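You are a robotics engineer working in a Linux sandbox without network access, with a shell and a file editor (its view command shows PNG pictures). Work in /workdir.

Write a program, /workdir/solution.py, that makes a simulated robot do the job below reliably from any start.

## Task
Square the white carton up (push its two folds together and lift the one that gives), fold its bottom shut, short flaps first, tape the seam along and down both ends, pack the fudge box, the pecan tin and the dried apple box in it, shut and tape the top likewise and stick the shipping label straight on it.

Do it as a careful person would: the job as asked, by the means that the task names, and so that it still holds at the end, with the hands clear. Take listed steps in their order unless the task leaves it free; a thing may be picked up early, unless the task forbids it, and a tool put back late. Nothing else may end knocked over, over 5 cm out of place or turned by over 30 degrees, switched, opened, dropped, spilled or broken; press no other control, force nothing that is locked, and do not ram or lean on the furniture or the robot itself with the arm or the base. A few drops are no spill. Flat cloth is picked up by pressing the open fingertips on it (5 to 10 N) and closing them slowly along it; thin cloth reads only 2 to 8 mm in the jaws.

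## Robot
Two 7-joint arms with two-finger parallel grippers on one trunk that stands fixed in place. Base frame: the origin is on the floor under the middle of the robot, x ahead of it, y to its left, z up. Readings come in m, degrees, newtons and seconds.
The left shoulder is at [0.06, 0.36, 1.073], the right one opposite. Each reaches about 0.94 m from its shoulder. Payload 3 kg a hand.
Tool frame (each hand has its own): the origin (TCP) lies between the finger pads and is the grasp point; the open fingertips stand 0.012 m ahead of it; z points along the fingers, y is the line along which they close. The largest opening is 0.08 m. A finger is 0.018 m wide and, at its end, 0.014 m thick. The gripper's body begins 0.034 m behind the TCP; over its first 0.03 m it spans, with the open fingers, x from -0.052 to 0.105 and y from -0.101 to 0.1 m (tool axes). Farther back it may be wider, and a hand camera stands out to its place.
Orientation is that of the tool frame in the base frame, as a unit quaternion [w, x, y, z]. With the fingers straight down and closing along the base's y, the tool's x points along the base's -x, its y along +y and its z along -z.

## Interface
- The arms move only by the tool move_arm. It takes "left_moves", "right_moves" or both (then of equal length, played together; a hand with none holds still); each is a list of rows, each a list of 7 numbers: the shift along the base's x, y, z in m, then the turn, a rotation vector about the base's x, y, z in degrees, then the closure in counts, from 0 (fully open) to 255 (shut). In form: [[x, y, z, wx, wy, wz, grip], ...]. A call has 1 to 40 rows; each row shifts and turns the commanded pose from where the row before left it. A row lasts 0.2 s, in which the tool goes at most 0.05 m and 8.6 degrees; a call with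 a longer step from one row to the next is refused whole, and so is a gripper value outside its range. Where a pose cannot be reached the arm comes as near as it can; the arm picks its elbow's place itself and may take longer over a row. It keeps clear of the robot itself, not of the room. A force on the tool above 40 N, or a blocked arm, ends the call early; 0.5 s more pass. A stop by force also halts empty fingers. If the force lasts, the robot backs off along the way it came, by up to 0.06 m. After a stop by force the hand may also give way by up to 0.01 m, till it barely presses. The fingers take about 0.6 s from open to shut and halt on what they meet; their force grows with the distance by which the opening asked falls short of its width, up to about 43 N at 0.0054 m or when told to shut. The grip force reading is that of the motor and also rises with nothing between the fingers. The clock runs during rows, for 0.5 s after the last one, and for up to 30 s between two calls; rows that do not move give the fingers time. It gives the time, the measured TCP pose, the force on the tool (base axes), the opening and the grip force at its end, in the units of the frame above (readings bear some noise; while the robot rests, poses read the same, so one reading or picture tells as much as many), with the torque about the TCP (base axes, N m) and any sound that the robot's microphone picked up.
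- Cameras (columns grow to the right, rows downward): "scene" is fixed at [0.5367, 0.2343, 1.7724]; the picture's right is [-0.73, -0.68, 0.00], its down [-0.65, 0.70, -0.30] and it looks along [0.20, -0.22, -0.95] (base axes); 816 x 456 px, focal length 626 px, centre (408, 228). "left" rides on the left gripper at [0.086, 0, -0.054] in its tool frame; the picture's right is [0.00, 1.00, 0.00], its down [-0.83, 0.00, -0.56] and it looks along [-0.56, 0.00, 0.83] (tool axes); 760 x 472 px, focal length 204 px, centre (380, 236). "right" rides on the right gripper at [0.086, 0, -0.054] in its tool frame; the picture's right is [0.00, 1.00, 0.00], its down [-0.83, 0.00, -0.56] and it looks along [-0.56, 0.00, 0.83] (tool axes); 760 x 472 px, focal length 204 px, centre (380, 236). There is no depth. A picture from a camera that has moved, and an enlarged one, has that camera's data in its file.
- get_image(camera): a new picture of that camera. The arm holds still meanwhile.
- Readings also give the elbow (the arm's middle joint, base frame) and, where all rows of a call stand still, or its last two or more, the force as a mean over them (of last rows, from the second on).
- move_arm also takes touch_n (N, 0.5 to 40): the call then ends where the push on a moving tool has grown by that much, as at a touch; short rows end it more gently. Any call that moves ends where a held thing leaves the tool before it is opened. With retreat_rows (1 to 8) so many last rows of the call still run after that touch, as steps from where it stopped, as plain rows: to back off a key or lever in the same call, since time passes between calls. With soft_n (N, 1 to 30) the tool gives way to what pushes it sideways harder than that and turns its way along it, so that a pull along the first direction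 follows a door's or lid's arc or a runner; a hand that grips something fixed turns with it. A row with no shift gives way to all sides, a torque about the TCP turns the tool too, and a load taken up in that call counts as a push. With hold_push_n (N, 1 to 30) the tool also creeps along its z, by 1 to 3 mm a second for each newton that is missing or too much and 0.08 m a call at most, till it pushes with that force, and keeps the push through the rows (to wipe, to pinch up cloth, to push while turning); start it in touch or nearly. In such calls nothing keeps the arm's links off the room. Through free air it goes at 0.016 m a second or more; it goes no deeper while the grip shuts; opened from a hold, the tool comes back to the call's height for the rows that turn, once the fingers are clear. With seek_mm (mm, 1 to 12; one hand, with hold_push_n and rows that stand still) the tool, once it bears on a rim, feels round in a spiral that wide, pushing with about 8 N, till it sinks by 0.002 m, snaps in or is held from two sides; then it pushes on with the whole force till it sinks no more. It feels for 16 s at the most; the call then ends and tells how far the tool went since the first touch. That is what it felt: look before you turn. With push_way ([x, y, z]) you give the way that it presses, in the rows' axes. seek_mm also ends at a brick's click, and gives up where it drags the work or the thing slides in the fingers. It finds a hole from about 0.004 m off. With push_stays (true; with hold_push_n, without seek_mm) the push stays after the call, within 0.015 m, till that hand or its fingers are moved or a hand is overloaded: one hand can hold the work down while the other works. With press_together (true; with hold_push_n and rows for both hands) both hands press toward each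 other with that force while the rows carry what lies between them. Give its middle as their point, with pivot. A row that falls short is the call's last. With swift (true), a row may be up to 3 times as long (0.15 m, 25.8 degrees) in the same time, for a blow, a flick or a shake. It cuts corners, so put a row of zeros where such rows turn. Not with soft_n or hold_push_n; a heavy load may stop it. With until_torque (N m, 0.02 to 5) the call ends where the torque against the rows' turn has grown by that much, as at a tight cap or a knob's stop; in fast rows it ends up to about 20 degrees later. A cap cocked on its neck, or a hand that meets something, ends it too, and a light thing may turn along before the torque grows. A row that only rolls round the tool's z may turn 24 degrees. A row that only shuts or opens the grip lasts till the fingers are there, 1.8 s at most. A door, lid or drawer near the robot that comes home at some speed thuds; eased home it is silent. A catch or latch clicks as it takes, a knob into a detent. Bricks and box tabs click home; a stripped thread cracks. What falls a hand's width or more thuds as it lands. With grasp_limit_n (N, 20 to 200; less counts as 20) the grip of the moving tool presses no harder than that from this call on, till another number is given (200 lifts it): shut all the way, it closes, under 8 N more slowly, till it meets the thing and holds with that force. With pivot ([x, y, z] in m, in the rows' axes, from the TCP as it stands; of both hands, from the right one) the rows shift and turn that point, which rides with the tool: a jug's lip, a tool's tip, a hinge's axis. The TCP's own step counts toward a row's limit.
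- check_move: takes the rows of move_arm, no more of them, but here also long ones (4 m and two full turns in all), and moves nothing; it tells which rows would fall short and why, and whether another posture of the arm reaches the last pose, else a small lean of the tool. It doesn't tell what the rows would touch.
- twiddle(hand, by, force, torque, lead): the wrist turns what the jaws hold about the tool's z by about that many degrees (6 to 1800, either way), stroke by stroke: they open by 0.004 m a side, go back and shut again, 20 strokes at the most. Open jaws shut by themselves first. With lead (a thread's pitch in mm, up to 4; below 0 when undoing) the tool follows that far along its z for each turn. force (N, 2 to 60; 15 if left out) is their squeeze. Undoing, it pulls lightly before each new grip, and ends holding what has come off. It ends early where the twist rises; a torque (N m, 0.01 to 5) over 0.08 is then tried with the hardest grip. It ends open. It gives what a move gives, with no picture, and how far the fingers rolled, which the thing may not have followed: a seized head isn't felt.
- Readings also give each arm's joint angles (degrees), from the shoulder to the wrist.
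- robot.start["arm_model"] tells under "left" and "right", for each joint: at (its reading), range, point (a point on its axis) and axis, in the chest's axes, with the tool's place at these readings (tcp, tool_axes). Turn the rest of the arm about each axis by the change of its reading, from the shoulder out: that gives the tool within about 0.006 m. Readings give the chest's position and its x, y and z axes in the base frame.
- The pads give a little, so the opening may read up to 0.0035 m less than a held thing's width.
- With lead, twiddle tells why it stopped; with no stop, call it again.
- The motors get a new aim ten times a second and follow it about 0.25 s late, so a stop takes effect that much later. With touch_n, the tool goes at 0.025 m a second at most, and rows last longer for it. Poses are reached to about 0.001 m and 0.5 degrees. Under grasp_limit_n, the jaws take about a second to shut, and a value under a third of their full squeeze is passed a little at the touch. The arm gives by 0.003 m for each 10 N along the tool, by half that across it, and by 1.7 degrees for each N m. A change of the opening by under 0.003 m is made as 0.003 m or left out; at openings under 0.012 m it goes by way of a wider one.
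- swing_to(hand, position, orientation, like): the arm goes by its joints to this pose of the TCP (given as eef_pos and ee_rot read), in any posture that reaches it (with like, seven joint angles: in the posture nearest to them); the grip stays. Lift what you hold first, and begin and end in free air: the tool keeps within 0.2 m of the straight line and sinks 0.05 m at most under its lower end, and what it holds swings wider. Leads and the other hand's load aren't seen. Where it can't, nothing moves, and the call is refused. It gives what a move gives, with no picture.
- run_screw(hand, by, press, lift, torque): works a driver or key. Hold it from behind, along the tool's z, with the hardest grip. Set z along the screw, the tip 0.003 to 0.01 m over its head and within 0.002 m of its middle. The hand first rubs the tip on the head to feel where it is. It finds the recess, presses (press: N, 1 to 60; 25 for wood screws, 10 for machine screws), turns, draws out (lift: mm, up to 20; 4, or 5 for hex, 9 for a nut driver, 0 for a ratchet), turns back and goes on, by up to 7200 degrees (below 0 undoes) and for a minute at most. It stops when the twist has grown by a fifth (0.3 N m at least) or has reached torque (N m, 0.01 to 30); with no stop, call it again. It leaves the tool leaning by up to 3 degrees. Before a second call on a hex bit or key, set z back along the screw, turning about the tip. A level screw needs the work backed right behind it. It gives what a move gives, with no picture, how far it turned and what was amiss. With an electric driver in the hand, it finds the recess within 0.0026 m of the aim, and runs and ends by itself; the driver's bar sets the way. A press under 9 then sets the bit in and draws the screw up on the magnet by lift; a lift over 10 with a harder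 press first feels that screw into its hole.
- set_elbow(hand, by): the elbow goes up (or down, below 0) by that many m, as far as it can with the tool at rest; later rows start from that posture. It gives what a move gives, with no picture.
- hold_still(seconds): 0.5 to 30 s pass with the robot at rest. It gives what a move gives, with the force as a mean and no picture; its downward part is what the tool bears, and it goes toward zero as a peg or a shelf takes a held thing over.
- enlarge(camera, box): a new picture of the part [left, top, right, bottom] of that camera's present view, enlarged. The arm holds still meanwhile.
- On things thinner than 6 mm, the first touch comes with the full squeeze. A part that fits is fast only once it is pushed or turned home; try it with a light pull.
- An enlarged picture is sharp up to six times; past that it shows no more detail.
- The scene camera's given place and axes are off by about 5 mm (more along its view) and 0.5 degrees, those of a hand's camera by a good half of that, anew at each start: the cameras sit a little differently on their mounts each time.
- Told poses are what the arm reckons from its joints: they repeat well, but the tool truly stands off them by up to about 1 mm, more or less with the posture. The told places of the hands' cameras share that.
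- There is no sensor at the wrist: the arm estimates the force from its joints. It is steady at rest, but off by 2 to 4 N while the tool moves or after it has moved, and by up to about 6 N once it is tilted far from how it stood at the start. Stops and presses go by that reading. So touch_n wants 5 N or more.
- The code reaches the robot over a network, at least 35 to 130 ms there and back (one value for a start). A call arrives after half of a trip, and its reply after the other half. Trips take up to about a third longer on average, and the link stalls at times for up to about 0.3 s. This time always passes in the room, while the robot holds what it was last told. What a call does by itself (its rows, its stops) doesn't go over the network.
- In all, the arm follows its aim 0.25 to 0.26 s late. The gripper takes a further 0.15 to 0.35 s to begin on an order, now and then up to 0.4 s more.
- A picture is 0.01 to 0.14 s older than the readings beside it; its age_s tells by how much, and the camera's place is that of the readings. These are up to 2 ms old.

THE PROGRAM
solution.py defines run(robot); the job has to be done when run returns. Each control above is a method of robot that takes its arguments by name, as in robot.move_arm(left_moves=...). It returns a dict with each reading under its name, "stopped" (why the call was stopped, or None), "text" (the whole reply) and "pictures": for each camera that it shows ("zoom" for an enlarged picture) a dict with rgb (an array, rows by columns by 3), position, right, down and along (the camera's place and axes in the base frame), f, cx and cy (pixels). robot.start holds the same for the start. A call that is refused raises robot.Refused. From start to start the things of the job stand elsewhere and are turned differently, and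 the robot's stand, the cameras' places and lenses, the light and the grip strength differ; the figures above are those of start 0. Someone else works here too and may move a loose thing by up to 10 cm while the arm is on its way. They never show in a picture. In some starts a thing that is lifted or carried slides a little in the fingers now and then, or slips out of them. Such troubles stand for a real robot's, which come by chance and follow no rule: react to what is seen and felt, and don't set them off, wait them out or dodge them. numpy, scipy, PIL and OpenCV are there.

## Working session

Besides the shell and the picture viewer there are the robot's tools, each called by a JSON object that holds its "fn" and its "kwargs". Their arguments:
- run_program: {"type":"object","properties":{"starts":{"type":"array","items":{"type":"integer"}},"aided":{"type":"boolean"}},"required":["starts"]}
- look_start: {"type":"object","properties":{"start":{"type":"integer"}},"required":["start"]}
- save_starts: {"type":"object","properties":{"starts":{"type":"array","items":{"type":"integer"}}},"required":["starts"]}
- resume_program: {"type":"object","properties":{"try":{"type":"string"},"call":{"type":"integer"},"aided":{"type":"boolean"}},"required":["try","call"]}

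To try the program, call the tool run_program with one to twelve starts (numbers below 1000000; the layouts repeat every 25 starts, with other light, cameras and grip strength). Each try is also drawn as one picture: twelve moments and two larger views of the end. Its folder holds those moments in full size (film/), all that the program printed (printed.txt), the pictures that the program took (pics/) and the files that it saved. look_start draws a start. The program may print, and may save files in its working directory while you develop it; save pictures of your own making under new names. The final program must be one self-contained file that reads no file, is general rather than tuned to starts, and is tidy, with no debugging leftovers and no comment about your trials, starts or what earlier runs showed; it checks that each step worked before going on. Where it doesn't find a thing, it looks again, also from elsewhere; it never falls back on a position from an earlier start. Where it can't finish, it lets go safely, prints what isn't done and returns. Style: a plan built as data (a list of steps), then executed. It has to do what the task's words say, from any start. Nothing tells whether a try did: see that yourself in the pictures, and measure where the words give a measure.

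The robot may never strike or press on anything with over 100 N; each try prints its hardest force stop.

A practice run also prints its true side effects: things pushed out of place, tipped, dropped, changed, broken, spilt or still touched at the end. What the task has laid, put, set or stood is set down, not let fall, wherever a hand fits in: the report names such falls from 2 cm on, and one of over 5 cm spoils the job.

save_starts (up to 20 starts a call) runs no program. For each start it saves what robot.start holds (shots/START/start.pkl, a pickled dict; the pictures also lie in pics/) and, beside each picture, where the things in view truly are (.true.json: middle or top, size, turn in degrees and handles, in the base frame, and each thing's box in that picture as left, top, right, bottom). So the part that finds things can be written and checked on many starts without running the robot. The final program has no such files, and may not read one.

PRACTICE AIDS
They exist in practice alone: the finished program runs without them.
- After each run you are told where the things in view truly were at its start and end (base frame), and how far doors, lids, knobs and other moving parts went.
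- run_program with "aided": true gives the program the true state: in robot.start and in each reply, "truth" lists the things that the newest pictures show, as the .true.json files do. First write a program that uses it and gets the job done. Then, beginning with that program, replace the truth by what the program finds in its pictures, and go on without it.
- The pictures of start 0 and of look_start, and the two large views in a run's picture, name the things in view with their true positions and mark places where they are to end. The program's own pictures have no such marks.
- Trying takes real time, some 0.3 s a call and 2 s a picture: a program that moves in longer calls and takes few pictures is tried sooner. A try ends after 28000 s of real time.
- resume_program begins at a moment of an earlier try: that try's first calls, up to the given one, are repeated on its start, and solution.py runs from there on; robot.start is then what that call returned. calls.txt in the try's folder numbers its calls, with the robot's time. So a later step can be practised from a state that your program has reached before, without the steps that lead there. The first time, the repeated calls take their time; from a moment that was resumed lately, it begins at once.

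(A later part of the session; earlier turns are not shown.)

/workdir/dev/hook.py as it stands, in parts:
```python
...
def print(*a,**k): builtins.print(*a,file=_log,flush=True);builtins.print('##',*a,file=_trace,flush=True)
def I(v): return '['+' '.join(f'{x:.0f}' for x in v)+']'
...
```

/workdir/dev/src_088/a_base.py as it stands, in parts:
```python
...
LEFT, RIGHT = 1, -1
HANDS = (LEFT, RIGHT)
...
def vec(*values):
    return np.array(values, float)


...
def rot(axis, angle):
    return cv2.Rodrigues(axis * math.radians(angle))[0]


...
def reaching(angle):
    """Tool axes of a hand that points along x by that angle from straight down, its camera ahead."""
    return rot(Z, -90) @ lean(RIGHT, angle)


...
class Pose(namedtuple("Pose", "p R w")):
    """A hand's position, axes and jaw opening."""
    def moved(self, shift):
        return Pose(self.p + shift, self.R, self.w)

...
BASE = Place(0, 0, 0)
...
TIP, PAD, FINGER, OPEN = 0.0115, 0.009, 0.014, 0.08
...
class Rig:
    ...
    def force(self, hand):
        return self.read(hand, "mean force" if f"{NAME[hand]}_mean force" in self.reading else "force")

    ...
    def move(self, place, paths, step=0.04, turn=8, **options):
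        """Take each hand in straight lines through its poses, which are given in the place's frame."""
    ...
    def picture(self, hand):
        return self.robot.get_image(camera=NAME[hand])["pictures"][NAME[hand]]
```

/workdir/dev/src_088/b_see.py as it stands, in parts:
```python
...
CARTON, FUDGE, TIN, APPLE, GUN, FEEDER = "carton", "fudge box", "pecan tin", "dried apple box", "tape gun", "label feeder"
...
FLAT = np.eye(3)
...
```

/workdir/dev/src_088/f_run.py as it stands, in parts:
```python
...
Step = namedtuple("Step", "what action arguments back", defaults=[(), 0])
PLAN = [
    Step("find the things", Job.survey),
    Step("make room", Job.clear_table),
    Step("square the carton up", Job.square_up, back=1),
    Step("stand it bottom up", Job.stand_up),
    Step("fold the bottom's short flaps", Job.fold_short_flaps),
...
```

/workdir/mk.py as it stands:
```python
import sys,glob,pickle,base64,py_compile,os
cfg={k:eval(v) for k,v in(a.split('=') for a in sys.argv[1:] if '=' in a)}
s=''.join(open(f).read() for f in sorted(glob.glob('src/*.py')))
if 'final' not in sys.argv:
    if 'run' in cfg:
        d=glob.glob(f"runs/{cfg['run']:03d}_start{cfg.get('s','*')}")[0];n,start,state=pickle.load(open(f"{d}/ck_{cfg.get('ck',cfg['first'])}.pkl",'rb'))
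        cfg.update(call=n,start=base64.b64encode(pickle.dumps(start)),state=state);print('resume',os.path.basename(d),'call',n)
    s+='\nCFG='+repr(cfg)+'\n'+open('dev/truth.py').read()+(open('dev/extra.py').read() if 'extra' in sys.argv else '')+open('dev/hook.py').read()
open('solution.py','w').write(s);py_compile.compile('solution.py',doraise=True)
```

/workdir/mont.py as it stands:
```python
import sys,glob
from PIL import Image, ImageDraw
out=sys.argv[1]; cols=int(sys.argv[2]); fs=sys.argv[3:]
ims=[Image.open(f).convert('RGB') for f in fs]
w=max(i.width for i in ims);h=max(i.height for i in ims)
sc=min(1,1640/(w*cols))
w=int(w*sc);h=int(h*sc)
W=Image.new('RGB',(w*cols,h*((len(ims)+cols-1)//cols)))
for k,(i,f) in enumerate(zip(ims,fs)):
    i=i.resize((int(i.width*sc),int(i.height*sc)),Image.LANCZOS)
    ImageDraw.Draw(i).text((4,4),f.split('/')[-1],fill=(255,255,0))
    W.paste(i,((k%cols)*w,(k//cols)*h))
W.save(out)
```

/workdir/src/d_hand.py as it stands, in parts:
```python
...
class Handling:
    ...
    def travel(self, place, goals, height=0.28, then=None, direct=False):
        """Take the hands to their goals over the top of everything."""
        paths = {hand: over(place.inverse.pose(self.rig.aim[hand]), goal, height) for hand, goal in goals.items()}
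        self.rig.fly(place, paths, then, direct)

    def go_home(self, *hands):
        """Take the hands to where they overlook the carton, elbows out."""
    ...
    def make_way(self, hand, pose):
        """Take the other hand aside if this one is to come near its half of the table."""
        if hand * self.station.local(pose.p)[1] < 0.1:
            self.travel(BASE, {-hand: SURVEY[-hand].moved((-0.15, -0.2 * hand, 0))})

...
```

{"fn": "resume_program", "kwargs": {"try": "090_start352", "call": 3, "aided": true}}

```text
start 352: the program ran to its end; ended at 23 s after 17 calls; force stops 0; side effects: gift apples is still touched; picture: runs/091_start352/film.png
truly, at the start (base frame, m): fudge box middle [0.629, -0.02, 0.758], turned -164.0 degrees; white carton inside top [0.524, 0.365, 0.818], turned -68.0 degrees; pecan tin middle [0.693, -0.165, 0.771], turned 56.0 degrees; dried apple box middle [0.901, -0.071, 0.76], turned 11.0 degrees; shipping label middle [0.82, 0.047, 0.815], turned -64.0 degrees; white carton left bottom flap middle [0.473, 0.383, 0.748], turned to 0.0 degrees (shut 90.0, open 0.0); white carton front bottom flap middle [0.483, 0.349, 0.742], turned to 0.0 degrees (shut 90.0, open 0.0); white carton left wall middle [0.552, 0.415, 0.748], turned to 2.0 degrees (shut 90.0, open 0.0); white carton back bottom flap middle [0.539, 0.21, 0.751], turned to 0.0 degrees (shut 90.0, open 0.0); white carton left top flap middle [0.63, 0.447, 0.748], turned to 0.0 degrees (shut 90.0, open 0.0); white carton back wall middle [0.621, 0.243, 0.751], turned to 178.0 degrees (shut 90.0, open 0.0); white carton front top flap middle [0.647, 0.416, 0.742], turned to 0.0 degrees (shut 90.0, open 0.0); white carton right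 bottom flap middle [0.556, 0.179, 0.744], turned to -0.0 degrees (shut 90.0, open 0.0); white carton right wall middle [0.635, 0.211, 0.744], turned to 2.0 degrees (shut 90.0, open 0.0); white carton back top flap middle [0.704, 0.277, 0.751], turned to 0.0 degrees (shut 90.0, open 0.0); label feeder middle [0.844, 0.058, 0.777], turned -64.0 degrees
truly, at the end (base frame, m): fudge box middle [0.629, -0.02, 0.758], turned -164.0 degrees; white carton inside top [0.524, 0.365, 0.818], turned -68.0 degrees; pecan tin middle [0.693, -0.165, 0.771], turned 56.0 degrees; dried apple box middle [0.893, -0.078, 0.775], turned 8.0 degrees; shipping label middle [0.82, 0.047, 0.815], turned -64.0 degrees; label feeder middle [0.844, 0.058, 0.777], turned -64.0 degrees; white carton left top flap middle [0.63, 0.447, 0.748], turned to 0.0 degrees (shut 90.0, open 0.0); white carton front top flap middle [0.647, 0.416, 0.742], turned to 0.0 degrees (shut 90.0, open 0.0); white carton left wall middle [0.552, 0.415, 0.748], turned to 2.0 degrees (shut 90.0, open 0.0); white carton back top flap middle [0.704, 0.277, 0.751], turned to 0.0 degrees (shut 90.0, open 0.0); white carton back wall middle [0.621, 0.243, 0.751], turned to 178.0 degrees (shut 90.0, open 0.0); white carton left bottom flap middle [0.473, 0.383, 0.748], turned to 0.0 degrees (shut 90.0, open 0.0); white carton front bottom flap middle [0.483, 0.349, 0.742], turned to 0.0 degrees (shut 90.0, open 0.0); blue tape gun middle [0.6, 0.641, 0.769], turned 4.0 degrees; white carton back bottom flap middle [0.539, 0.21, 0.751], turned to 0.0 degrees (shut 90.0, open 0.0); leaflet middle [1.034, 0.274, 0.873], turned -81.0 degrees
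truly, parts that move: white carton left bottom flap turns from 90 (shut) to 0 (open) degrees: 0 at the start, 0 to 0 on the way, 0 at the end; white carton front bottom flap turns from 90 (shut) to 0 (open) degrees: 0 at the start, 0 to 0 on the way, 0 at the end; white carton left wall turns from 90 (shut) to 0 (open) degrees: 2 at the start, 2 to 2 on the way, 2 at the end; white carton back bottom flap turns from 90 (shut) to 0 (open) degrees: 0 at the start, 0 to 0 on the way, 0 at the end; white carton left top flap turns from 90 (shut) to 0 (open) degrees: 0 at the start, 0 to 0 on the way, 0 at the end; white carton back wall turns from 90 (shut) to 0 (open) degrees: 178 at the start, 178 to 178 on the way, 178 at the end; white carton front top flap turns from 90 (shut) to 0 (open) degrees: 0 at the start, 0 to 0 on the way, 0 at the end; white carton right bottom flap turns from 90 (shut) to 0 (open) degrees: -0 at the start, -0 to -0 on the way, -0 at the end
EXC
```

```bash
cd /workdir && head -9 runs/091_start352/log.txt | cut -c1-220; python3 mont.py v/a.png 3 $(ls runs/091_start352/pics/*right.png | tail -6)
```

```text
1 shove @3 0s
[ 0.899 -0.074  0.048] [ 0.496  0.569 -0.656] [ 0.813 -0.143  0.048]
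[ 0.899 -0.075  0.071] [ 1.4 -0.9 -0.4] {'name': 'dried apple box', 'centre': [0.901, -0.071, 0.76], 'size': [0.05, 0.085, 0.04], 'yaw': 11.0, 'tilt': 0, 'foot_top_z': [0.74, 0.78]}
[ 0.901 -0.074  0.055] [ 1.8 -2.   8.2] {'name': 'dried apple box', 'centre': [0.901, -0.071, 0.76], 'size': [0.05, 0.085, 0.04], 'yaw': 11.0, 'tilt': 0, 'foot_top_z': [0.74, 0.78]}
[ 0.891 -0.082  0.054] [ 1.3 -0.5  7.7] {'name': 'dried apple box', 'centre': [0.901, -0.071, 0.76], 'size': [0.05, 0.085, 0.04], 'yaw': 11.0, 'tilt': 0, 'foot_top_z': [0.74, 0.78]}
[ 0.883 -0.089  0.055] [1.3 0.4 8.7] {'name': 'dried apple box', 'centre': [0.901, -0.071, 0.76], 'size': [0.05, 0.085, 0.04], 'yaw': 11.0, 'tilt': 0, 'foot_top_z': [0.74, 0.78]}
[ 0.87  -0.099  0.054] [ 1.6 -0.6  7. ] {'name': 'dried apple box', 'centre': [0.901, -0.071, 0.76], 'size': [0.05, 0.085, 0.04], 'yaw': 11.0, 'tilt': 0, 'foot_top_z': [0.74, 0.78]}
[ 0.857 -0.11   0.054] [ 2.  -0.7  8.1] {'name': 'dried apple box', 'centre': [0.893, -0.078, 0.775], 'size': [0.05, 0.085, 0.04], 'yaw': 8.0, 'tilt': 23, 'foot_top_z': [0.74, 0.81]}
   TROUBLE 20 Traceback (most recent call last):
```

View /workdir/v/a.png

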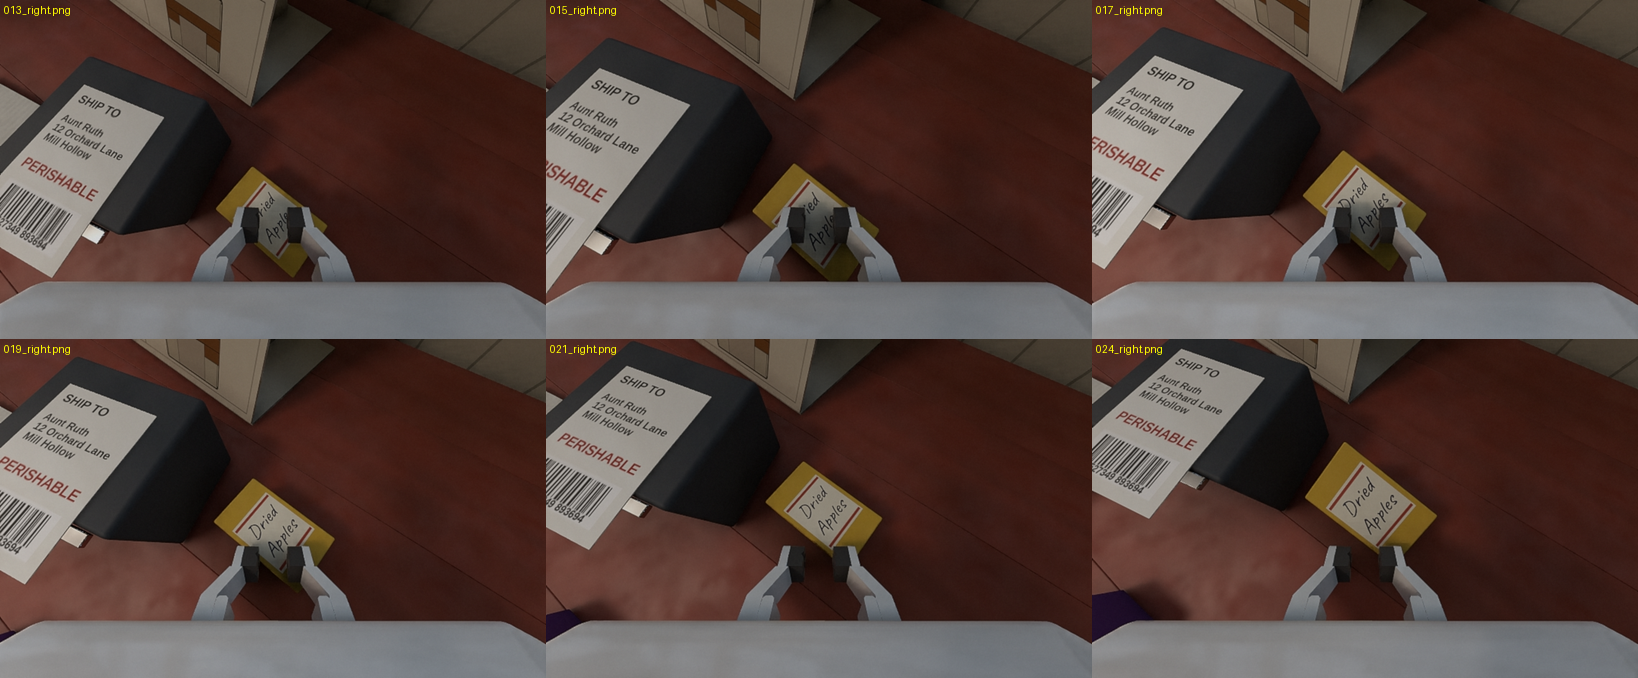

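```bash
cd /workdir && cat > dev/extra.py <<'EOF'
def first(job):
    job.go_home(*HANDS);rig=job.rig;h=RIGHT
    c=vec(*job.scene.things[FUDGE][:2],0.030);job.make_way(h,Pose(c,FLAT,0));sg=1;begun=0
    for tilt,spin,w in [(14,0,.02),(21,0,.02),(28,0,.02),(35,0,.02),(42,0,.02),(49,0,.02),(49,0,0),(49,0,.08),(49,6,.08),(49,-6,.08),(49,14,.08),(49,-14,.08),(35,8,.08),(35,-8,.08),(58,8,.08),(58,0,.02)]:
        R=rot(Z,20)@reaching(tilt)@rot(Z,spin)
        side=(np.sign(R[2,1]) or 1)*(w>.05)
        p=Pose(c-R@vec(-PAD,side*w/2,TIP),R,w);d=rot(Z,20)@X*0.012*-sg;sg=-sg
        if not begun: job.travel(BASE,{h:p.moved(.05*Z)});begun=1
        rig.move(BASE,{h:[p.moved(.025*Z)]*4},.02)
        rig.move(BASE,{h:[p,p.moved(d)]},.007);F=rig.force(h)
        rig.move(BASE,{h:[p.moved(d+.025*Z)]},.02);rig.picture(h);n=vec(*rig.robot.T[FUDGE]['centre'][:2],.03)
        print(tilt,spin,w,I(F-rig.force(h)),I(1000*(n-c)));c=n
PLAN[1]=Step('shove',first)
EOF
python3 mk.py extra truth=0 tol=15 fmax=22 cap=2400 zoom=0 first=1 last=1 run=90 s=352
```

```text
resume 090_start352 call 3
```

{"fn": "resume_program", "kwargs": {"try": "090_start352", "call": 3, "aided": true}}

```text
start 352: the program ran to its end; ended at 247 s after 148 calls; force stops 5, the hardest at 40 N; side effects: none; picture: runs/092_start352/film.png
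truly, at the start (base frame, m): fudge box middle [0.629, -0.02, 0.758], turned -164.0 degrees; white carton inside top [0.524, 0.365, 0.818], turned -68.0 degrees; pecan tin middle [0.693, -0.165, 0.771], turned 56.0 degrees; dried apple box middle [0.901, -0.071, 0.76], turned 11.0 degrees; shipping label middle [0.82, 0.047, 0.815], turned -64.0 degrees; white carton left bottom flap middle [0.473, 0.383, 0.748], turned to 0.0 degrees (shut 90.0, open 0.0); white carton front bottom flap middle [0.483, 0.349, 0.742], turned to 0.0 degrees (shut 90.0, open 0.0); white carton left wall middle [0.552, 0.415, 0.748], turned to 2.0 degrees (shut 90.0, open 0.0); white carton back bottom flap middle [0.539, 0.21, 0.751], turned to 0.0 degrees (shut 90.0, open 0.0); white carton left top flap middle [0.63, 0.447, 0.748], turned to 0.0 degrees (shut 90.0, open 0.0); white carton back wall middle [0.621, 0.243, 0.751], turned to 178.0 degrees (shut 90.0, open 0.0); white carton front top flap middle [0.647, 0.416, 0.742], turned to 0.0 degrees (shut 90.0, open 0.0); white carton right bottom flap middle [0.556, 0.179, 0.744], turned to -0.0 degrees (shut 90.0, open 0.0); white carton right wall middle [0.635, 0.211, 0.744], turned to 2.0 degrees (shut 90.0, open 0.0); white carton back top flap middle [0.704, 0.277, 0.751], turned to 0.0 degrees (shut 90.0, open 0.0); label feeder middle [0.844, 0.058, 0.777], turned -64.0 degrees
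truly, at the end (base frame, m): fudge box middle [0.627, -0.014, 0.758], turned -164.0 degrees; white carton inside top [0.524, 0.365, 0.818], turned -68.0 degrees; pecan tin middle [0.693, -0.165, 0.771], turned 56.0 degrees; dried apple box middle [0.901, -0.071, 0.76], turned 11.0 degrees; shipping label middle [0.82, 0.047, 0.815], turned -64.0 degrees; white carton left top flap middle [0.63, 0.447, 0.748], turned to 0.0 degrees (shut 90.0, open 0.0); white carton front top flap middle [0.647, 0.416, 0.742], turned to 0.0 degrees (shut 90.0, open 0.0); white carton left wall middle [0.552, 0.415, 0.748], turned to 2.0 degrees (shut 90.0, open 0.0); white carton back top flap middle [0.704, 0.277, 0.751], turned to 0.0 degrees (shut 90.0, open 0.0); white carton back wall middle [0.621, 0.243, 0.751], turned to 178.0 degrees (shut 90.0, open 0.0); white carton left bottom flap middle [0.473, 0.383, 0.748], turned to 0.0 degrees (shut 90.0, open 0.0); white carton front bottom flap middle [0.483, 0.349, 0.742], turned to 0.0 degrees (shut 90.0, open 0.0); white carton right top flap middle [0.713, 0.243, 0.744], turned to -0.0 degrees (shut 90.0, open 0.0); label feeder middle [0.844, 0.058, 0.777], turned -64.0 degrees; blue tape gun middle [0.6, 0.641, 0.769], turned 4.0 degrees; white carton right wall middle [0.635, 0.211, 0.744], turned to 2.0 degrees (shut 90.0, open 0.0)
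truly, parts that move: white carton left bottom flap turns from 90 (shut) to 0 (open) degrees: 0 at the start, 0 to 0 on the way, 0 at the end; white carton front bottom flap turns from 90 (shut) to 0 (open) degrees: 0 at the start, 0 to 0 on the way, 0 at the end; white carton left wall turns from 90 (shut) to 0 (open) degrees: 2 at the start, 2 to 2 on the way, 2 at the end; white carton back bottom flap turns from 90 (shut) to 0 (open) degrees: 0 at the start, 0 to 0 on the way, 0 at the end; white carton left top flap turns from 90 (shut) to 0 (open) degrees: 0 at the start, 0 to 0 on the way, 0 at the end; white carton back wall turns from 90 (shut) to 0 (open) degrees: 178 at the start, 178 to 178 on the way, 178 at the end; white carton front top flap turns from 90 (shut) to 0 (open) degrees: 0 at the start, 0 to 0 on the way, 0 at the end; white carton right bottom flap turns from 90 (shut) to 0 (open) degrees: -0 at the start, -0 to -0 on the way, -0 at the end
```

```bash
cd /workdir && head -30 runs/092_start352/log.txt | cut -c1-160; grep -n "def tip_at" -A4 src/a_base.py
```

```text
1 shove @3 0s
14 0 0.02 [2 0 10] [-9 -4 0]
21 0 0.02 [-7 -4 14] [11 7 0]
28 0 0.02 [-1 -2 2] [-1 -1 0]
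35 0 0.02 [-4 -2 2] [3 1 0]
42 0 0.02 [2 -0 -1] [0 0 0]
   TROUBLE 32 Trouble('the right hand fell short of its aim')
Could not shove: the right hand fell short of its aim.
    carton 43 [ 0.594  0.313 22.14 ] [2 0 0 0 0] lying err [-1 -0 0 2 2 0 0 0] [0.79 0.   0.01] 
1 shove @43 63s
14 0 0.02 [4 2 12] [-5 0 0]
21 0 0.02 [-3 -1 13] [11 4 0]
28 0 0.02 [4 1 11] [-10 -4 0]
35 0 0.02 [-3 -1 6] [10 4 0]
   ! 65 96s mo  |r p[633 -16 51] w20.3 F[2 -1 0] q[22 43 5 101 -132 9 -46] stopped in row 5 (right hand): the force on the tool passed its limit at 40 N (the re
   TROUBLE 65 Trouble('a move was stopped (stopped in row 5 (right hand): the force on the tool passed its limit at 40 N (the readings are from after the stop);
Could not shove: a move was stopped (stopped in row 5 (right hand): the force on the tool passed its limit at 40 N (the readings are from after the stop); the c
    carton 73 [ 0.594  0.313 22.14 ] [2 0 0 0 0] lying err [-1 -0 -0 2 2 1 1 0] [0.79 0.   0.  ] 
1 shove @73 110s
14 0 0.02 [5 1 12] [-4 0 0]
21 0 0.02 [-5 -3 15] [10 5 0]
   ! 87 135s mo  |r p[637 -15 51] w20.0 F[0 -1 0] q[4 46 24 106 -84 15 -104] stopped in row 5 (right hand): the force on the tool passed its limit at 40 N (the 
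   TROUBLE 87 Trouble('a move was stopped (stopped in row 5 (right hand): the force on the tool passed its limit at 40 N (the readings are from after the stop);
Could not shove: a move was stopped (stopped in row 5 (right hand): the force on the tool passed its limit at 40 N (the readings are from after the stop); the c
    carton 95 [ 0.594  0.313 22.14 ] [2 0 0 0 0] lying err [-1 -1 -0 2 2 1 1 0] [0.8 0.  0. ] 
1 shove @95 149s
14 0 0.02 [3 1 12] [-5 2 0]
   ! 105 168s mo  |r p[626 -17 51] w20.3 F[-0 -1 -0] q[-3 47 33 108 -72 23 -118] stopped in row 5 (right hand): the force on the tool passed its limit at 40 N (
   TROUBLE 105 Trouble('a move was stopped (stopped in row 5 (right hand): the force on the tool passed its limit at 40 N (the readings are from after the stop)
Could not shove: a move was stopped (stopped in row 5 (right hand): the force on the tool passed its limit at 40 N (the readings are from after the stop); the c
161:def tip_at(point, R, edge, opening):
162-    """The pose that puts the line x = edge of the fingertips at the point."""
163-    return Pose(point - R @ vec(edge, 0, TIP), R, opening)
164-
165-
```

```bash
cd /workdir && ls && diff -r src dev/src_088 | head -200
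```

```text
__pycache__
brief.sh
crop.py
dev
devk.py
devu.py
fake.sh
last.sh
lay.py
mk.py
mk.sh
mont.py
pic.py
pics
runs
shots
solution.py
src
start0
tab.py
tr.sh
v
diff -r src/c_poses.py dev/src_088/c_poses.py
45c45,46
<         *product((28, -28), rolls, tilts, [0])]
---
>         *product((28, -28), rolls, tilts, [0]),
>         *product((40, -40, 47, -47), (0, 12, -12), (50, 60), [-spare])]
180,192c181,187
< def drawing(thing, shoulder):
<     """For each way that leads toward the shoulder: where a thing would lie, and strokes that press on its top and draw it there."""
<     middle = thing.solids([ROLL] if thing.name == GUN else None)[0].mean(axis=0)
<     place = Place(*middle[:2], bearing(middle - shoulder))
<     if thing.name != GUN:
<         spare = 0.5 / np.linalg.norm(rot(Z, place.yaw - thing.yaw) @ X / thing.size) - 0.015
<         rise, slants = thing.size[2] / 2 - 0.006, product((0, spare / 2, spare), [0], sorted(range(-60, 61, 10), key=abs), range(7, 57, 7))
<     elif thing.stance > 1:
<         rise, slants = 0.042, product([0.012], (0, 90, -90), [0], range(0, 50, 7))
<     else:
<         rise, slants = 0.018, product((0.02, 0.038), [0], [0], range(0, 50, 7))
<     presses = [place.pose(tip_at(vec(-inset, 0, middle[2] + rise), rot(Z, swerve) @ reaching(tilt) @ rot(Z, spin),
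<                                  0 if spin else -PAD * (tilt > 25), 0 if spin else 0.02)) for inset, spin, swerve, tilt in slants]
---
> def drawing(gun, shoulder):
>     """For each way that leads toward the shoulder: where the gun would lie, and strokes that press on its roll and draw it there."""
>     middle = gun.solids([ROLL])[0].mean(axis=0)
>     place, z = Place(*middle[:2], bearing(middle - shoulder)), middle[2] + (0.042 if gun.stance > 1 else 0.018)
>     presses = [place.pose(tip_at(vec(-inset, 0, z), reaching(tilt) @ rot(Z, spin), 0 if spin else -PAD * (tilt > 25), 0 if spin else 0.02))
>                for inset, spin in (product([0.012], (0, 90, -90)) if gun.stance > 1 else product((0.02, 0.038), [0]))
>                for tilt in range(0, 50, 7)]
194c189
<     return [(thing.roof() + shift, [[press.moved(0.022 * Z), press, press.moved(shift)] for press in presses]) for shift in shifts]
---
>     return [(gun.roof() + shift, [[press.moved(0.022 * Z), press, press.moved(shift)] for press in presses]) for shift in shifts]
diff -r src/d_hand.py dev/src_088/d_hand.py
305,327c305,306
<         if not scene.carton.holds(thing) and not self.choose_hold(name):
<             self.shove(name)
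< 
<     def shove(self, name):
<         """Draw a thing nearer, or rather tip it over if it is the gun standing on an edge, so that it is left with room."""
<         rig, scene, thing = self.rig, self.scene, self.scene.things[name]
<         chart, whole = scene.heights(but=[name], margin=0.005), scene.heights(margin=0)
<         leeway = np.minimum(depth((chart == 0) & scene.table), 0.01)
<         shoulder = min((arm.shoulder for arm in rig.arms.values()), key=thing.place.distance)
<         for choices in (toppling(thing) if name == GUN and thing.stance > 1 else [], drawing(thing, shoulder)):
<             strokes = [stroke for _, some in sorted(choices, key=lambda choice: -cells(leeway, choice[0]).sum()) for stroke in some]
<             for stroke, hand in product(strokes, HANDS):
<                 if (clears(stroke[0], whole) and all(self.feasible(hand, pose, chart) for pose in stroke)
<                         and rig.route(hand, over(rig.aim[hand], stroke[0]), stroke)[1] < EASY):
<                     self.make_way(hand, stroke[0])
<                     self.travel(BASE, {hand: stroke[0].moved(0.04 * Z)}, then={hand: stroke})
<                     self.lost.add(name)
<                     rig.move(BASE, {hand: stroke}, 0.007)
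<                     self.go_home(hand)
<                     self.recover()
<                     return
<         self.lost.add(name)
<         raise Trouble(f"the {name} can't be got at")
---
>         if name == GUN and not self.choose_hold(name):
>             self.shove_gun()
377a357,375
>     def shove_gun(self):
>         """Tip the gun off its edge if it stands on one and that can be done, or else draw it nearer, so that it is left with room."""
>         rig, scene, gun = self.rig, self.scene, self.scene.things[GUN]
>         chart, whole = scene.heights(but=[GUN], margin=0.005), scene.heights(margin=0)
>         leeway = np.minimum(depth((chart == 0) & scene.table), 0.01)
>         for choices in (toppling(gun) if gun.stance > 1 else [], drawing(gun, rig.arms[LEFT].shoulder)):
>             strokes = [stroke for _, some in sorted(choices, key=lambda choice: -cells(leeway, choice[0]).sum()) for stroke in some]
>             for stroke, hand in product(strokes, HANDS):
>                 if (clears(stroke[0], whole) and all(self.feasible(hand, pose, chart) for pose in stroke)
>                         and rig.route(hand, over(rig.aim[hand], stroke[0]), stroke)[1] < EASY):
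>                     self.make_way(hand, stroke[0])
>                     self.travel(BASE, {hand: stroke[0].moved(0.04 * Z)}, then={hand: stroke})
>                     self.lost.add(GUN)
>                     rig.move(BASE, {hand: stroke}, 0.007)
>                     self.recover()
>                     return
>         self.lost.add(GUN)
>         raise Trouble("the tape gun can't be got at")
> 
409c407
<                 self.shove(GUN)
---
>                 self.shove_gun()
diff -r src/e_job.py dev/src_088/e_job.py
374,375d373
<         if home.distance(gun) < 0.03 and abs(wrap(gun.yaw - home.yaw)) < 15:
<             return
377c375
<         if vacant and self.choose_hold(GUN, spot=home):
---
>         if vacant and (home.distance(gun) > 0.03 or abs(wrap(gun.yaw - home.yaw)) > 15) and self.choose_hold(GUN, spot=home):
379,380d376
<         else:
<             print("The tape gun can't be put back where it lay and is left on the table nearby.")
```

```bash
cd /workdir && cat src/c_poses.py
```

```text
# ---------------------------------------------------------------- hand poses, in the frames of the things

SURVEY = {LEFT: Pose(vec(0.66, 0.52, 0.42), lean(LEFT, 34), OPEN), RIGHT: Pose(vec(0.66, -0.2, 0.42), lean(RIGHT, 34), OPEN)}
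HOME = {LEFT: Pose(vec(0.05, 0.25, 0.3), lean(LEFT, 65), OPEN), RIGHT: Pose(vec(-0.07, -0.25, 0.3), lean(RIGHT, 65), OPEN)}
PEERING = {side: Pose(vec(0, side * 0.18, 0.3), lean(side, 40), OPEN) for side in HANDS}
SQUARE = 72
FOLD = (LENGTH + WIDTH) / 2
# While the carton rises: its shear, the squeeze, and the lean and height of the left hand.
RISE = np.array([(2, 0.009, 15, 0.003), (7, 0.009, 15, 0.003), (10, 0.008, 15, 0.003), (16, 0.005, 19, 0.005),
                 (25, 0.004, 25, 0.007), (40, 0.003, 35, 0.0125), (55, 0.002, 45, 0.022), (70, 0.002, 55, 0.03),
                 (80, 0.001, 62, 0.035), (90, 0.0005, 62, 0.035)])
DRAGGING = tip_at(vec(0, -0.025, 0.006), lean(LEFT, 0), 0, 0.07)
GUN_GRASP = Pose(vec(-0.084, -0.0256, 0.035), reaching(30), 0.06)
UNDER_GUN = vec(0, 0.23, 0)
LABEL_LINE = -0.028
PACKING_TILT = 12
# Where along the carton each of the goods had best lie, and where the hand fits in, upright or dipped sideways.
PACKING_ORDER = {FUDGE: -0.05, TIN: 0.04, APPLE: -0.05}
SLOTS = [(y, 0) for y in sweep(-0.05, 0.05, 0.01)] + [(side * y, side * 20) for side in HANDS for y in (0.037, 0.046, 0.055)]


def both(path):
    return {side: path(side) for side in HANDS}


def gun_grasps(gun, neat):
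    """Poses for taking the gun by its handle as it lies on either side at the origin, best first, clear of its side plate."""
    roll, pitch = GUN_RESTS[gun.stance]
    slants = [(0, 0, (0, 30))] if neat else product(
        (0, 12, -12), (-0.018 if roll else 0.004, -0.035, -0.07), ((180, -8), (180, 20), (0, 30), (0, 5)))
    return [Pose(GUN_GRASP.p * (1, cos(roll), 1) + offset * X, rot(X, dip) @ rot(Z, turn) @ reaching(tilt), GUN_GRASP.w).turned(rot(Y, pitch))
            for dip, offset, (turn, tilt) in slants]


def grasps(thing, neat):
    """Poses for taking a thing that rests at the origin, best first. Jaws that close askew turn it to their line."""
    if thing.name == GUN:
        return gun_grasps(thing, neat)
    length, width, height = thing.size
    spare, rolls, tilts = max(0, length - width) / 2, (0, 12, -12, 22, -22, 30, -30), (PACKING_TILT, 0, 25, 38, -12, 50)
    slants = [(0, 0, PACKING_TILT, 0)] if neat else [
        *product([0], rolls, tilts, sorted({0, -spare, spare}, key=abs)),
        *product((28, -28), rolls, tilts, [0])]
    sideways = neat and thing.upended
    turns = sorted(range(0, 360, 90 if sideways else max(15, thing.period)), key=lambda turn: abs(wrap(thing.yaw + turn + 20)))
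    if sideways:
        return [laying(width if turn % 180 else length, 90).moved(height / 2 * Z).turned(rot(Z, turn)) for turn in turns]
    return [Pose(vec(offset, 0, height - (0 if neat else 0.005)), rot(Z, skew) @ rot(X, roll) @ reaching(tilt),
                 OPEN if skew else min(width + 0.022, OPEN)).turned(rot(Z, turn)) for skew, roll, tilt, offset in slants for turn in turns]


def laying(thickness, angle):
    """The hand on a box of that thickness, from the box's middle, when it is tipped from its long face toward its end by the angle."""
    return Pose(vec(0.015, 0, thickness / 2 - 0.012), reaching(-20), OPEN).turned(rot(Y, -angle))


def hovering(pose):
    return pose.moved(0.11 * Z).jaws(OPEN)


def packing(y, z, dip):
    return Pose(vec(-0.012, y, z), rot(X, dip) @ reaching(PACKING_TILT), 0)


def squaring(shear, slide, gap=0):
    """Both hands at the folds of a rising carton, in the frame it had when flat."""
    squeeze, tilt, height = (np.interp(shear, RISE[:, 0], column) for column in RISE.T[1:])
    slid = slide * max(0, 1 - cos(shear) / cos(40))
    inset = (height * cos(shear) / sin(shear) if shear > 30 else 0) - BOARD * sin(shear)
    foot = FOLD - slid - inset - squeeze + gap
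    head = FOLD - LENGTH - slid - WIDTH * cos(shear) - BOARD * sin(shear) + squeeze - gap
    return {LEFT: tip_at(vec(0, foot, height), lean(LEFT, tilt), PAD, 0.03),
            RIGHT: tip_at(vec(0, head, 0.0035 + 0.146 * sin(shear)), lean(RIGHT, 20), PAD, 0.03)}


def locking(angle, gap=0):
    """The shut left fingers as they fold in the near short flap of the squared, lying carton."""
    along, normal = vec(-cos(angle), -sin(angle), 0), vec(-sin(angle), cos(angle), 0)
    R = rot(Z, max(15, (angle - 30) * 0.62)) @ lean(LEFT, 72)
    corners = block((-PAD, PAD), (-FINGER, FINGER), [0]) @ R.T
    point = vec(-0.0455, LENGTH / 2, 0.095) + 0.06 * along + normal * (BOARD + gap - (corners @ normal).min())
    return tip_at(point, R, 0, 0)


def lifting(rim, angle, opening, lift=0):
    """The left hand on the upper flap of a lying carton that is turned up by the angle."""
    half = (rim + FLAP) / 2
    pinch = Pose(vec(SIDE - BOARD / 2, 0.06, half - 0.011), lean(LEFT, 40), opening).turned(rot(Y, angle - 90))
    return pinch.moved(Z * (SIDE * cos(angle) + half * sin(angle) + lift))


def clasping(side, angle, squeeze, lift=0):
    """A hand on an end wall of the carton that is turned from its flaps onto its side by the angle."""
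    point = rot(Y, angle) @ vec(-0.05, side * (END - squeeze), 0.06) + Z * (SIDE * sin(angle) + 0.09 * cos(angle) + lift)
    roll = rot(Y, angle - 75)
    return tip_at(point + PAD * roll @ Z, roll @ lean(side, 81), PAD, 0.02)


def pushing_in(side, rim, angle, gap=0):
    """Fingertips on the outside of a short flap."""
    along, normal = vec(0, -side * sin(angle), cos(angle)), vec(0, side * cos(angle), sin(angle))
    R = lean(side, 70)
    gap += BOARD + max(0, -2 * PAD * R[:, 0] @ normal)
    point = vec(0, side * LENGTH / 2, rim - 0.003) + along * np.interp(angle, (-65, 0), (0.056, 0.036)) + gap * normal
    return tip_at(point, R, -PAD, 0.05)


def pushing_out(side, rim, angle, gap=0):
    """Fingertips on the inside of a short flap that is folded out by the angle."""
    along, normal = vec(0, side * sin(angle), cos(angle)), vec(0, -side * cos(angle), sin(angle))
    point = vec(0, side * LENGTH / 2, rim - 0.005) + 0.058 * along + normal * (gap + 0.006 * cos(min(90, 3 * angle)))
    return tip_at(point, lean(side, 20), -PAD, 0.04)


def bridging(rim, y, z):
    """The open left hand, with a finger over each short flap."""
    return tip_at(vec(0.005, y, rim + z), rot(Z, 180) @ reaching(18), -PAD, OPEN)


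def pinching(side, carton, angle, opening, tilt, out=0):
    """The left hand on the end of the far long flap, or the right one on that of the near one."""
    hinge = vec(side * WIDTH / 2, side * (0.096 + out - WIDTH / 2 * cos(carton.shear)), carton.rim + 0.0005)
    return Pose(vec(side * BOARD / 2, 0, 0.058), lean(side, tilt), opening).turned(rot(Y, -side * angle)).moved(hinge)


def holding(rim, z, opening, out=0):
    """The right hand over the end of the seam, with a finger on each long flap."""
    return tip_at(vec(0, -0.085 - out, rim + z), lean(RIGHT, 55), -PAD, opening)


def backing(carton, z, gap=0.003):
    """The right fingertips behind the end wall."""
    return Place(0, -END - gap, carton.shear - 90).pose(tip_at((carton.rim + z) * Z, lean(RIGHT, 55), PAD, 0.07))


def sliding(side, carton, gap, tilt=79):
    """A hand on a long flap of the spread carton, or on an end wall of another; it has hold where the gap is below zero."""
    if carton.spread:
        return pinching(side, carton, carton.far if side == LEFT else carton.near, 0.04 * (gap >= 0), 72, max(0, gap))
    return tip_at(vec(0, side * (END + gap), carton.rim - 0.014), lean(side, tilt), PAD, 0.06)


def nudging(rim, half, offset, side, angle, gap=0, lift=0):
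    """Shut fingers against a wall near its corner, for turning the carton on the spot."""
    R = lean(LEFT, 25) if side == LEFT else rot(Z, -30) @ lean(RIGHT, 35)
    normal = side * rot(Z, angle) @ X
    along = np.cross(Z, normal)
    tips = block((-PAD, PAD), (-FINGER, FINGER), (-0.008, TIP)) @ R.T
    point = normal * (half + gap - (tips @ normal).min()) + along * (offset - tips.mean(0) @ along)
    return Pose(point + Z * (rim + lift - 0.022 - tips[:, 2].min()), R, 0)


def rolling(y, z, slant):
    """The hand that has the gun's roller at (0, y, z) and its handle slanted to the left from upright."""
    axes = np.column_stack([vec(0, -sin(slant), -cos(slant)), vec(0, -cos(slant), sin(slant)), -X])
    return GUN_GRASP.jaws(0).moved(-ROLLER).turned(axes).moved(vec(0, y, z))


def passing(roll=0):
    """The left hand as it holds the gun up, and the right one at the handle's end, rolled round it."""
    left = Place(0.67, -0.18, -30).pose(rolling(0, 0.11, 10))
    axes = left.R @ GUN_GRASP.R.T
    end = vec(HANDLE[0, 0] + 0.008, *HANDLE.mean(axis=0)[1:])
    return left, Pose(left.p + axes @ (end - GUN_GRASP.p), axes @ rot(X, roll) @ reaching(90), 0)


def toppling(gun):
    """For each side that the gun can be tipped onto from its edge, the proper one first: where it would lie, and strokes that do it.
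    They rise as the spot that they touch does, or the fingers' friction would hold it down."""
    parts, proper = gun.resting(BASE).solids(), sin(GUN_RESTS[gun.stance][0])
    marks = [0.095 * Z] + [middle for middle in (part.mean(axis=0) for part in parts) if middle[2] > 0.1]
    return [(gun.place.point(np.vstack(parts) @ rot(X, 90 * side) + 0.04 * side * Y),
             [[gun.place.pose(Pose(mark + vec(0, side * y, rise), rot(Z, turn) @ reaching(tilt), 0))
               for y, rise in ((-0.06, 0), (-0.042, 0), (-0.012, 0.018), (0.75 * mark[2] - 0.035, 0.015))]
              for mark, tilt, turn in product(marks, (20, 40, 60, 80), range(0, 360, 30))]) for side in (proper, -proper)]


def drawing(thing, shoulder):
    """For each way that leads toward the shoulder: where a thing would lie, and strokes that press on its top and draw it there."""
    middle = thing.solids([ROLL] if thing.name == GUN else None)[0].mean(axis=0)
    place = Place(*middle[:2], bearing(middle - shoulder))
    if thing.name != GUN:
        spare = 0.5 / np.linalg.norm(rot(Z, place.yaw - thing.yaw) @ X / thing.size) - 0.015
        rise, slants = thing.size[2] / 2 - 0.006, product((0, spare / 2, spare), [0], sorted(range(-60, 61, 10), key=abs), range(7, 57, 7))
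    elif thing.stance > 1:
        rise, slants = 0.042, product([0.012], (0, 90, -90), [0], range(0, 50, 7))
    else:
        rise, slants = 0.018, product((0.02, 0.038), [0], [0], range(0, 50, 7))
    presses = [place.pose(tip_at(vec(-inset, 0, middle[2] + rise), rot(Z, swerve) @ reaching(tilt) @ rot(Z, spin),
                                 0 if spin else -PAD * (tilt > 25), 0 if spin else 0.02)) for inset, spin, swerve, tilt in slants]
    shifts = [rot(Z, place.yaw + turn) @ vec(-0.11, 0, 0) for turn in sorted(range(-80, 81, 20), key=abs)]
    return [(thing.roof() + shift, [[press.moved(0.022 * Z), press, press.moved(shift)] for press in presses]) for shift in shifts]


def nipping(x, z, opening=0, pitch=42):
    """Jaws above one another that point along x and down by the pitch."""
    return Pose(vec(x, 0, z), reaching(90 - pitch) @ rot(Z, 90), opening)


def peeling(x, z, opening=0):
    """The jaws at the free edge of the label on its feeder, shifted by x and z."""
    return nipping(LABEL[0, 0] + x, LABEL[0, 2] + z, opening)


def sticking(y, z, opening=0, pitch=35):
    """The right hand with the label, over the near half of the lid."""
    return nipping(y, ON_BOTTOM + z, opening, pitch).turned(rot(Z, 90)).moved(LABEL_LINE * X)


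def dabbing(y, z, opening=0.04):
    """The left fingertips over the label on the lid."""
    return tip_at(vec(LABEL_LINE, y, ON_BOTTOM + z), lean(LEFT, 40), -PAD, opening)


def clears(pose, chart, margin=0.003):
    """Whether the hand stays above the heights of the chart."""
    points = hand_points(pose)
    return (points[:, 2] > cells(chart, points) + margin).all()


def ceiling(points):
    """A chart of how high a thing may stand without meeting the points."""
    chart = np.ones(GRID.shape[:2], np.float32)
    np.minimum.at(chart.reshape(-1), cells(np.arange(chart.size).reshape(chart.shape), points), points[:, 2])
    return cv2.erode(chart, np.ones((5, 5)))


def pokes(points, limit):
    """Whether any of the points stands higher than the chart allows."""
    return (cells(limit, points) < points[..., 2] + 0.003).any(axis=-1)


LID = lattice(((-SIDE, SIDE), (-END, END), (ON_BOTTOM, ON_BOTTOM)), 0.015)
# How low the carton and the hands come around the place where it is worked on.
WORK_ROOM = np.vstack([[rot(Z, turn) @ (0.133, 0, 0) for turn in range(0, 360, 6)]] + [lattice((xs, ys, (z, z)), 0.015) for xs, ys, z in [
    ((-0.1, 0.1), (-0.12, 0.12), 0.0),
    ((-0.12, 0.12), (-0.12, 0.12), 0.06),
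    ((-0.1, 0.1), (-0.19, 0.19), 0.05),
    ((-0.08, 0.08), (-0.21, 0.21), 0.015),
    ((-0.06, 0.08), (-0.26, 0.26), 0.067),
    ((-0.12, -0.06), (-0.26, 0.26), 0.045),
    ((-0.24, -0.14), (-0.22, -0.12), 0.03),
    ((0.14, 0.22), (0.12, 0.22), 0.05),
]])
```

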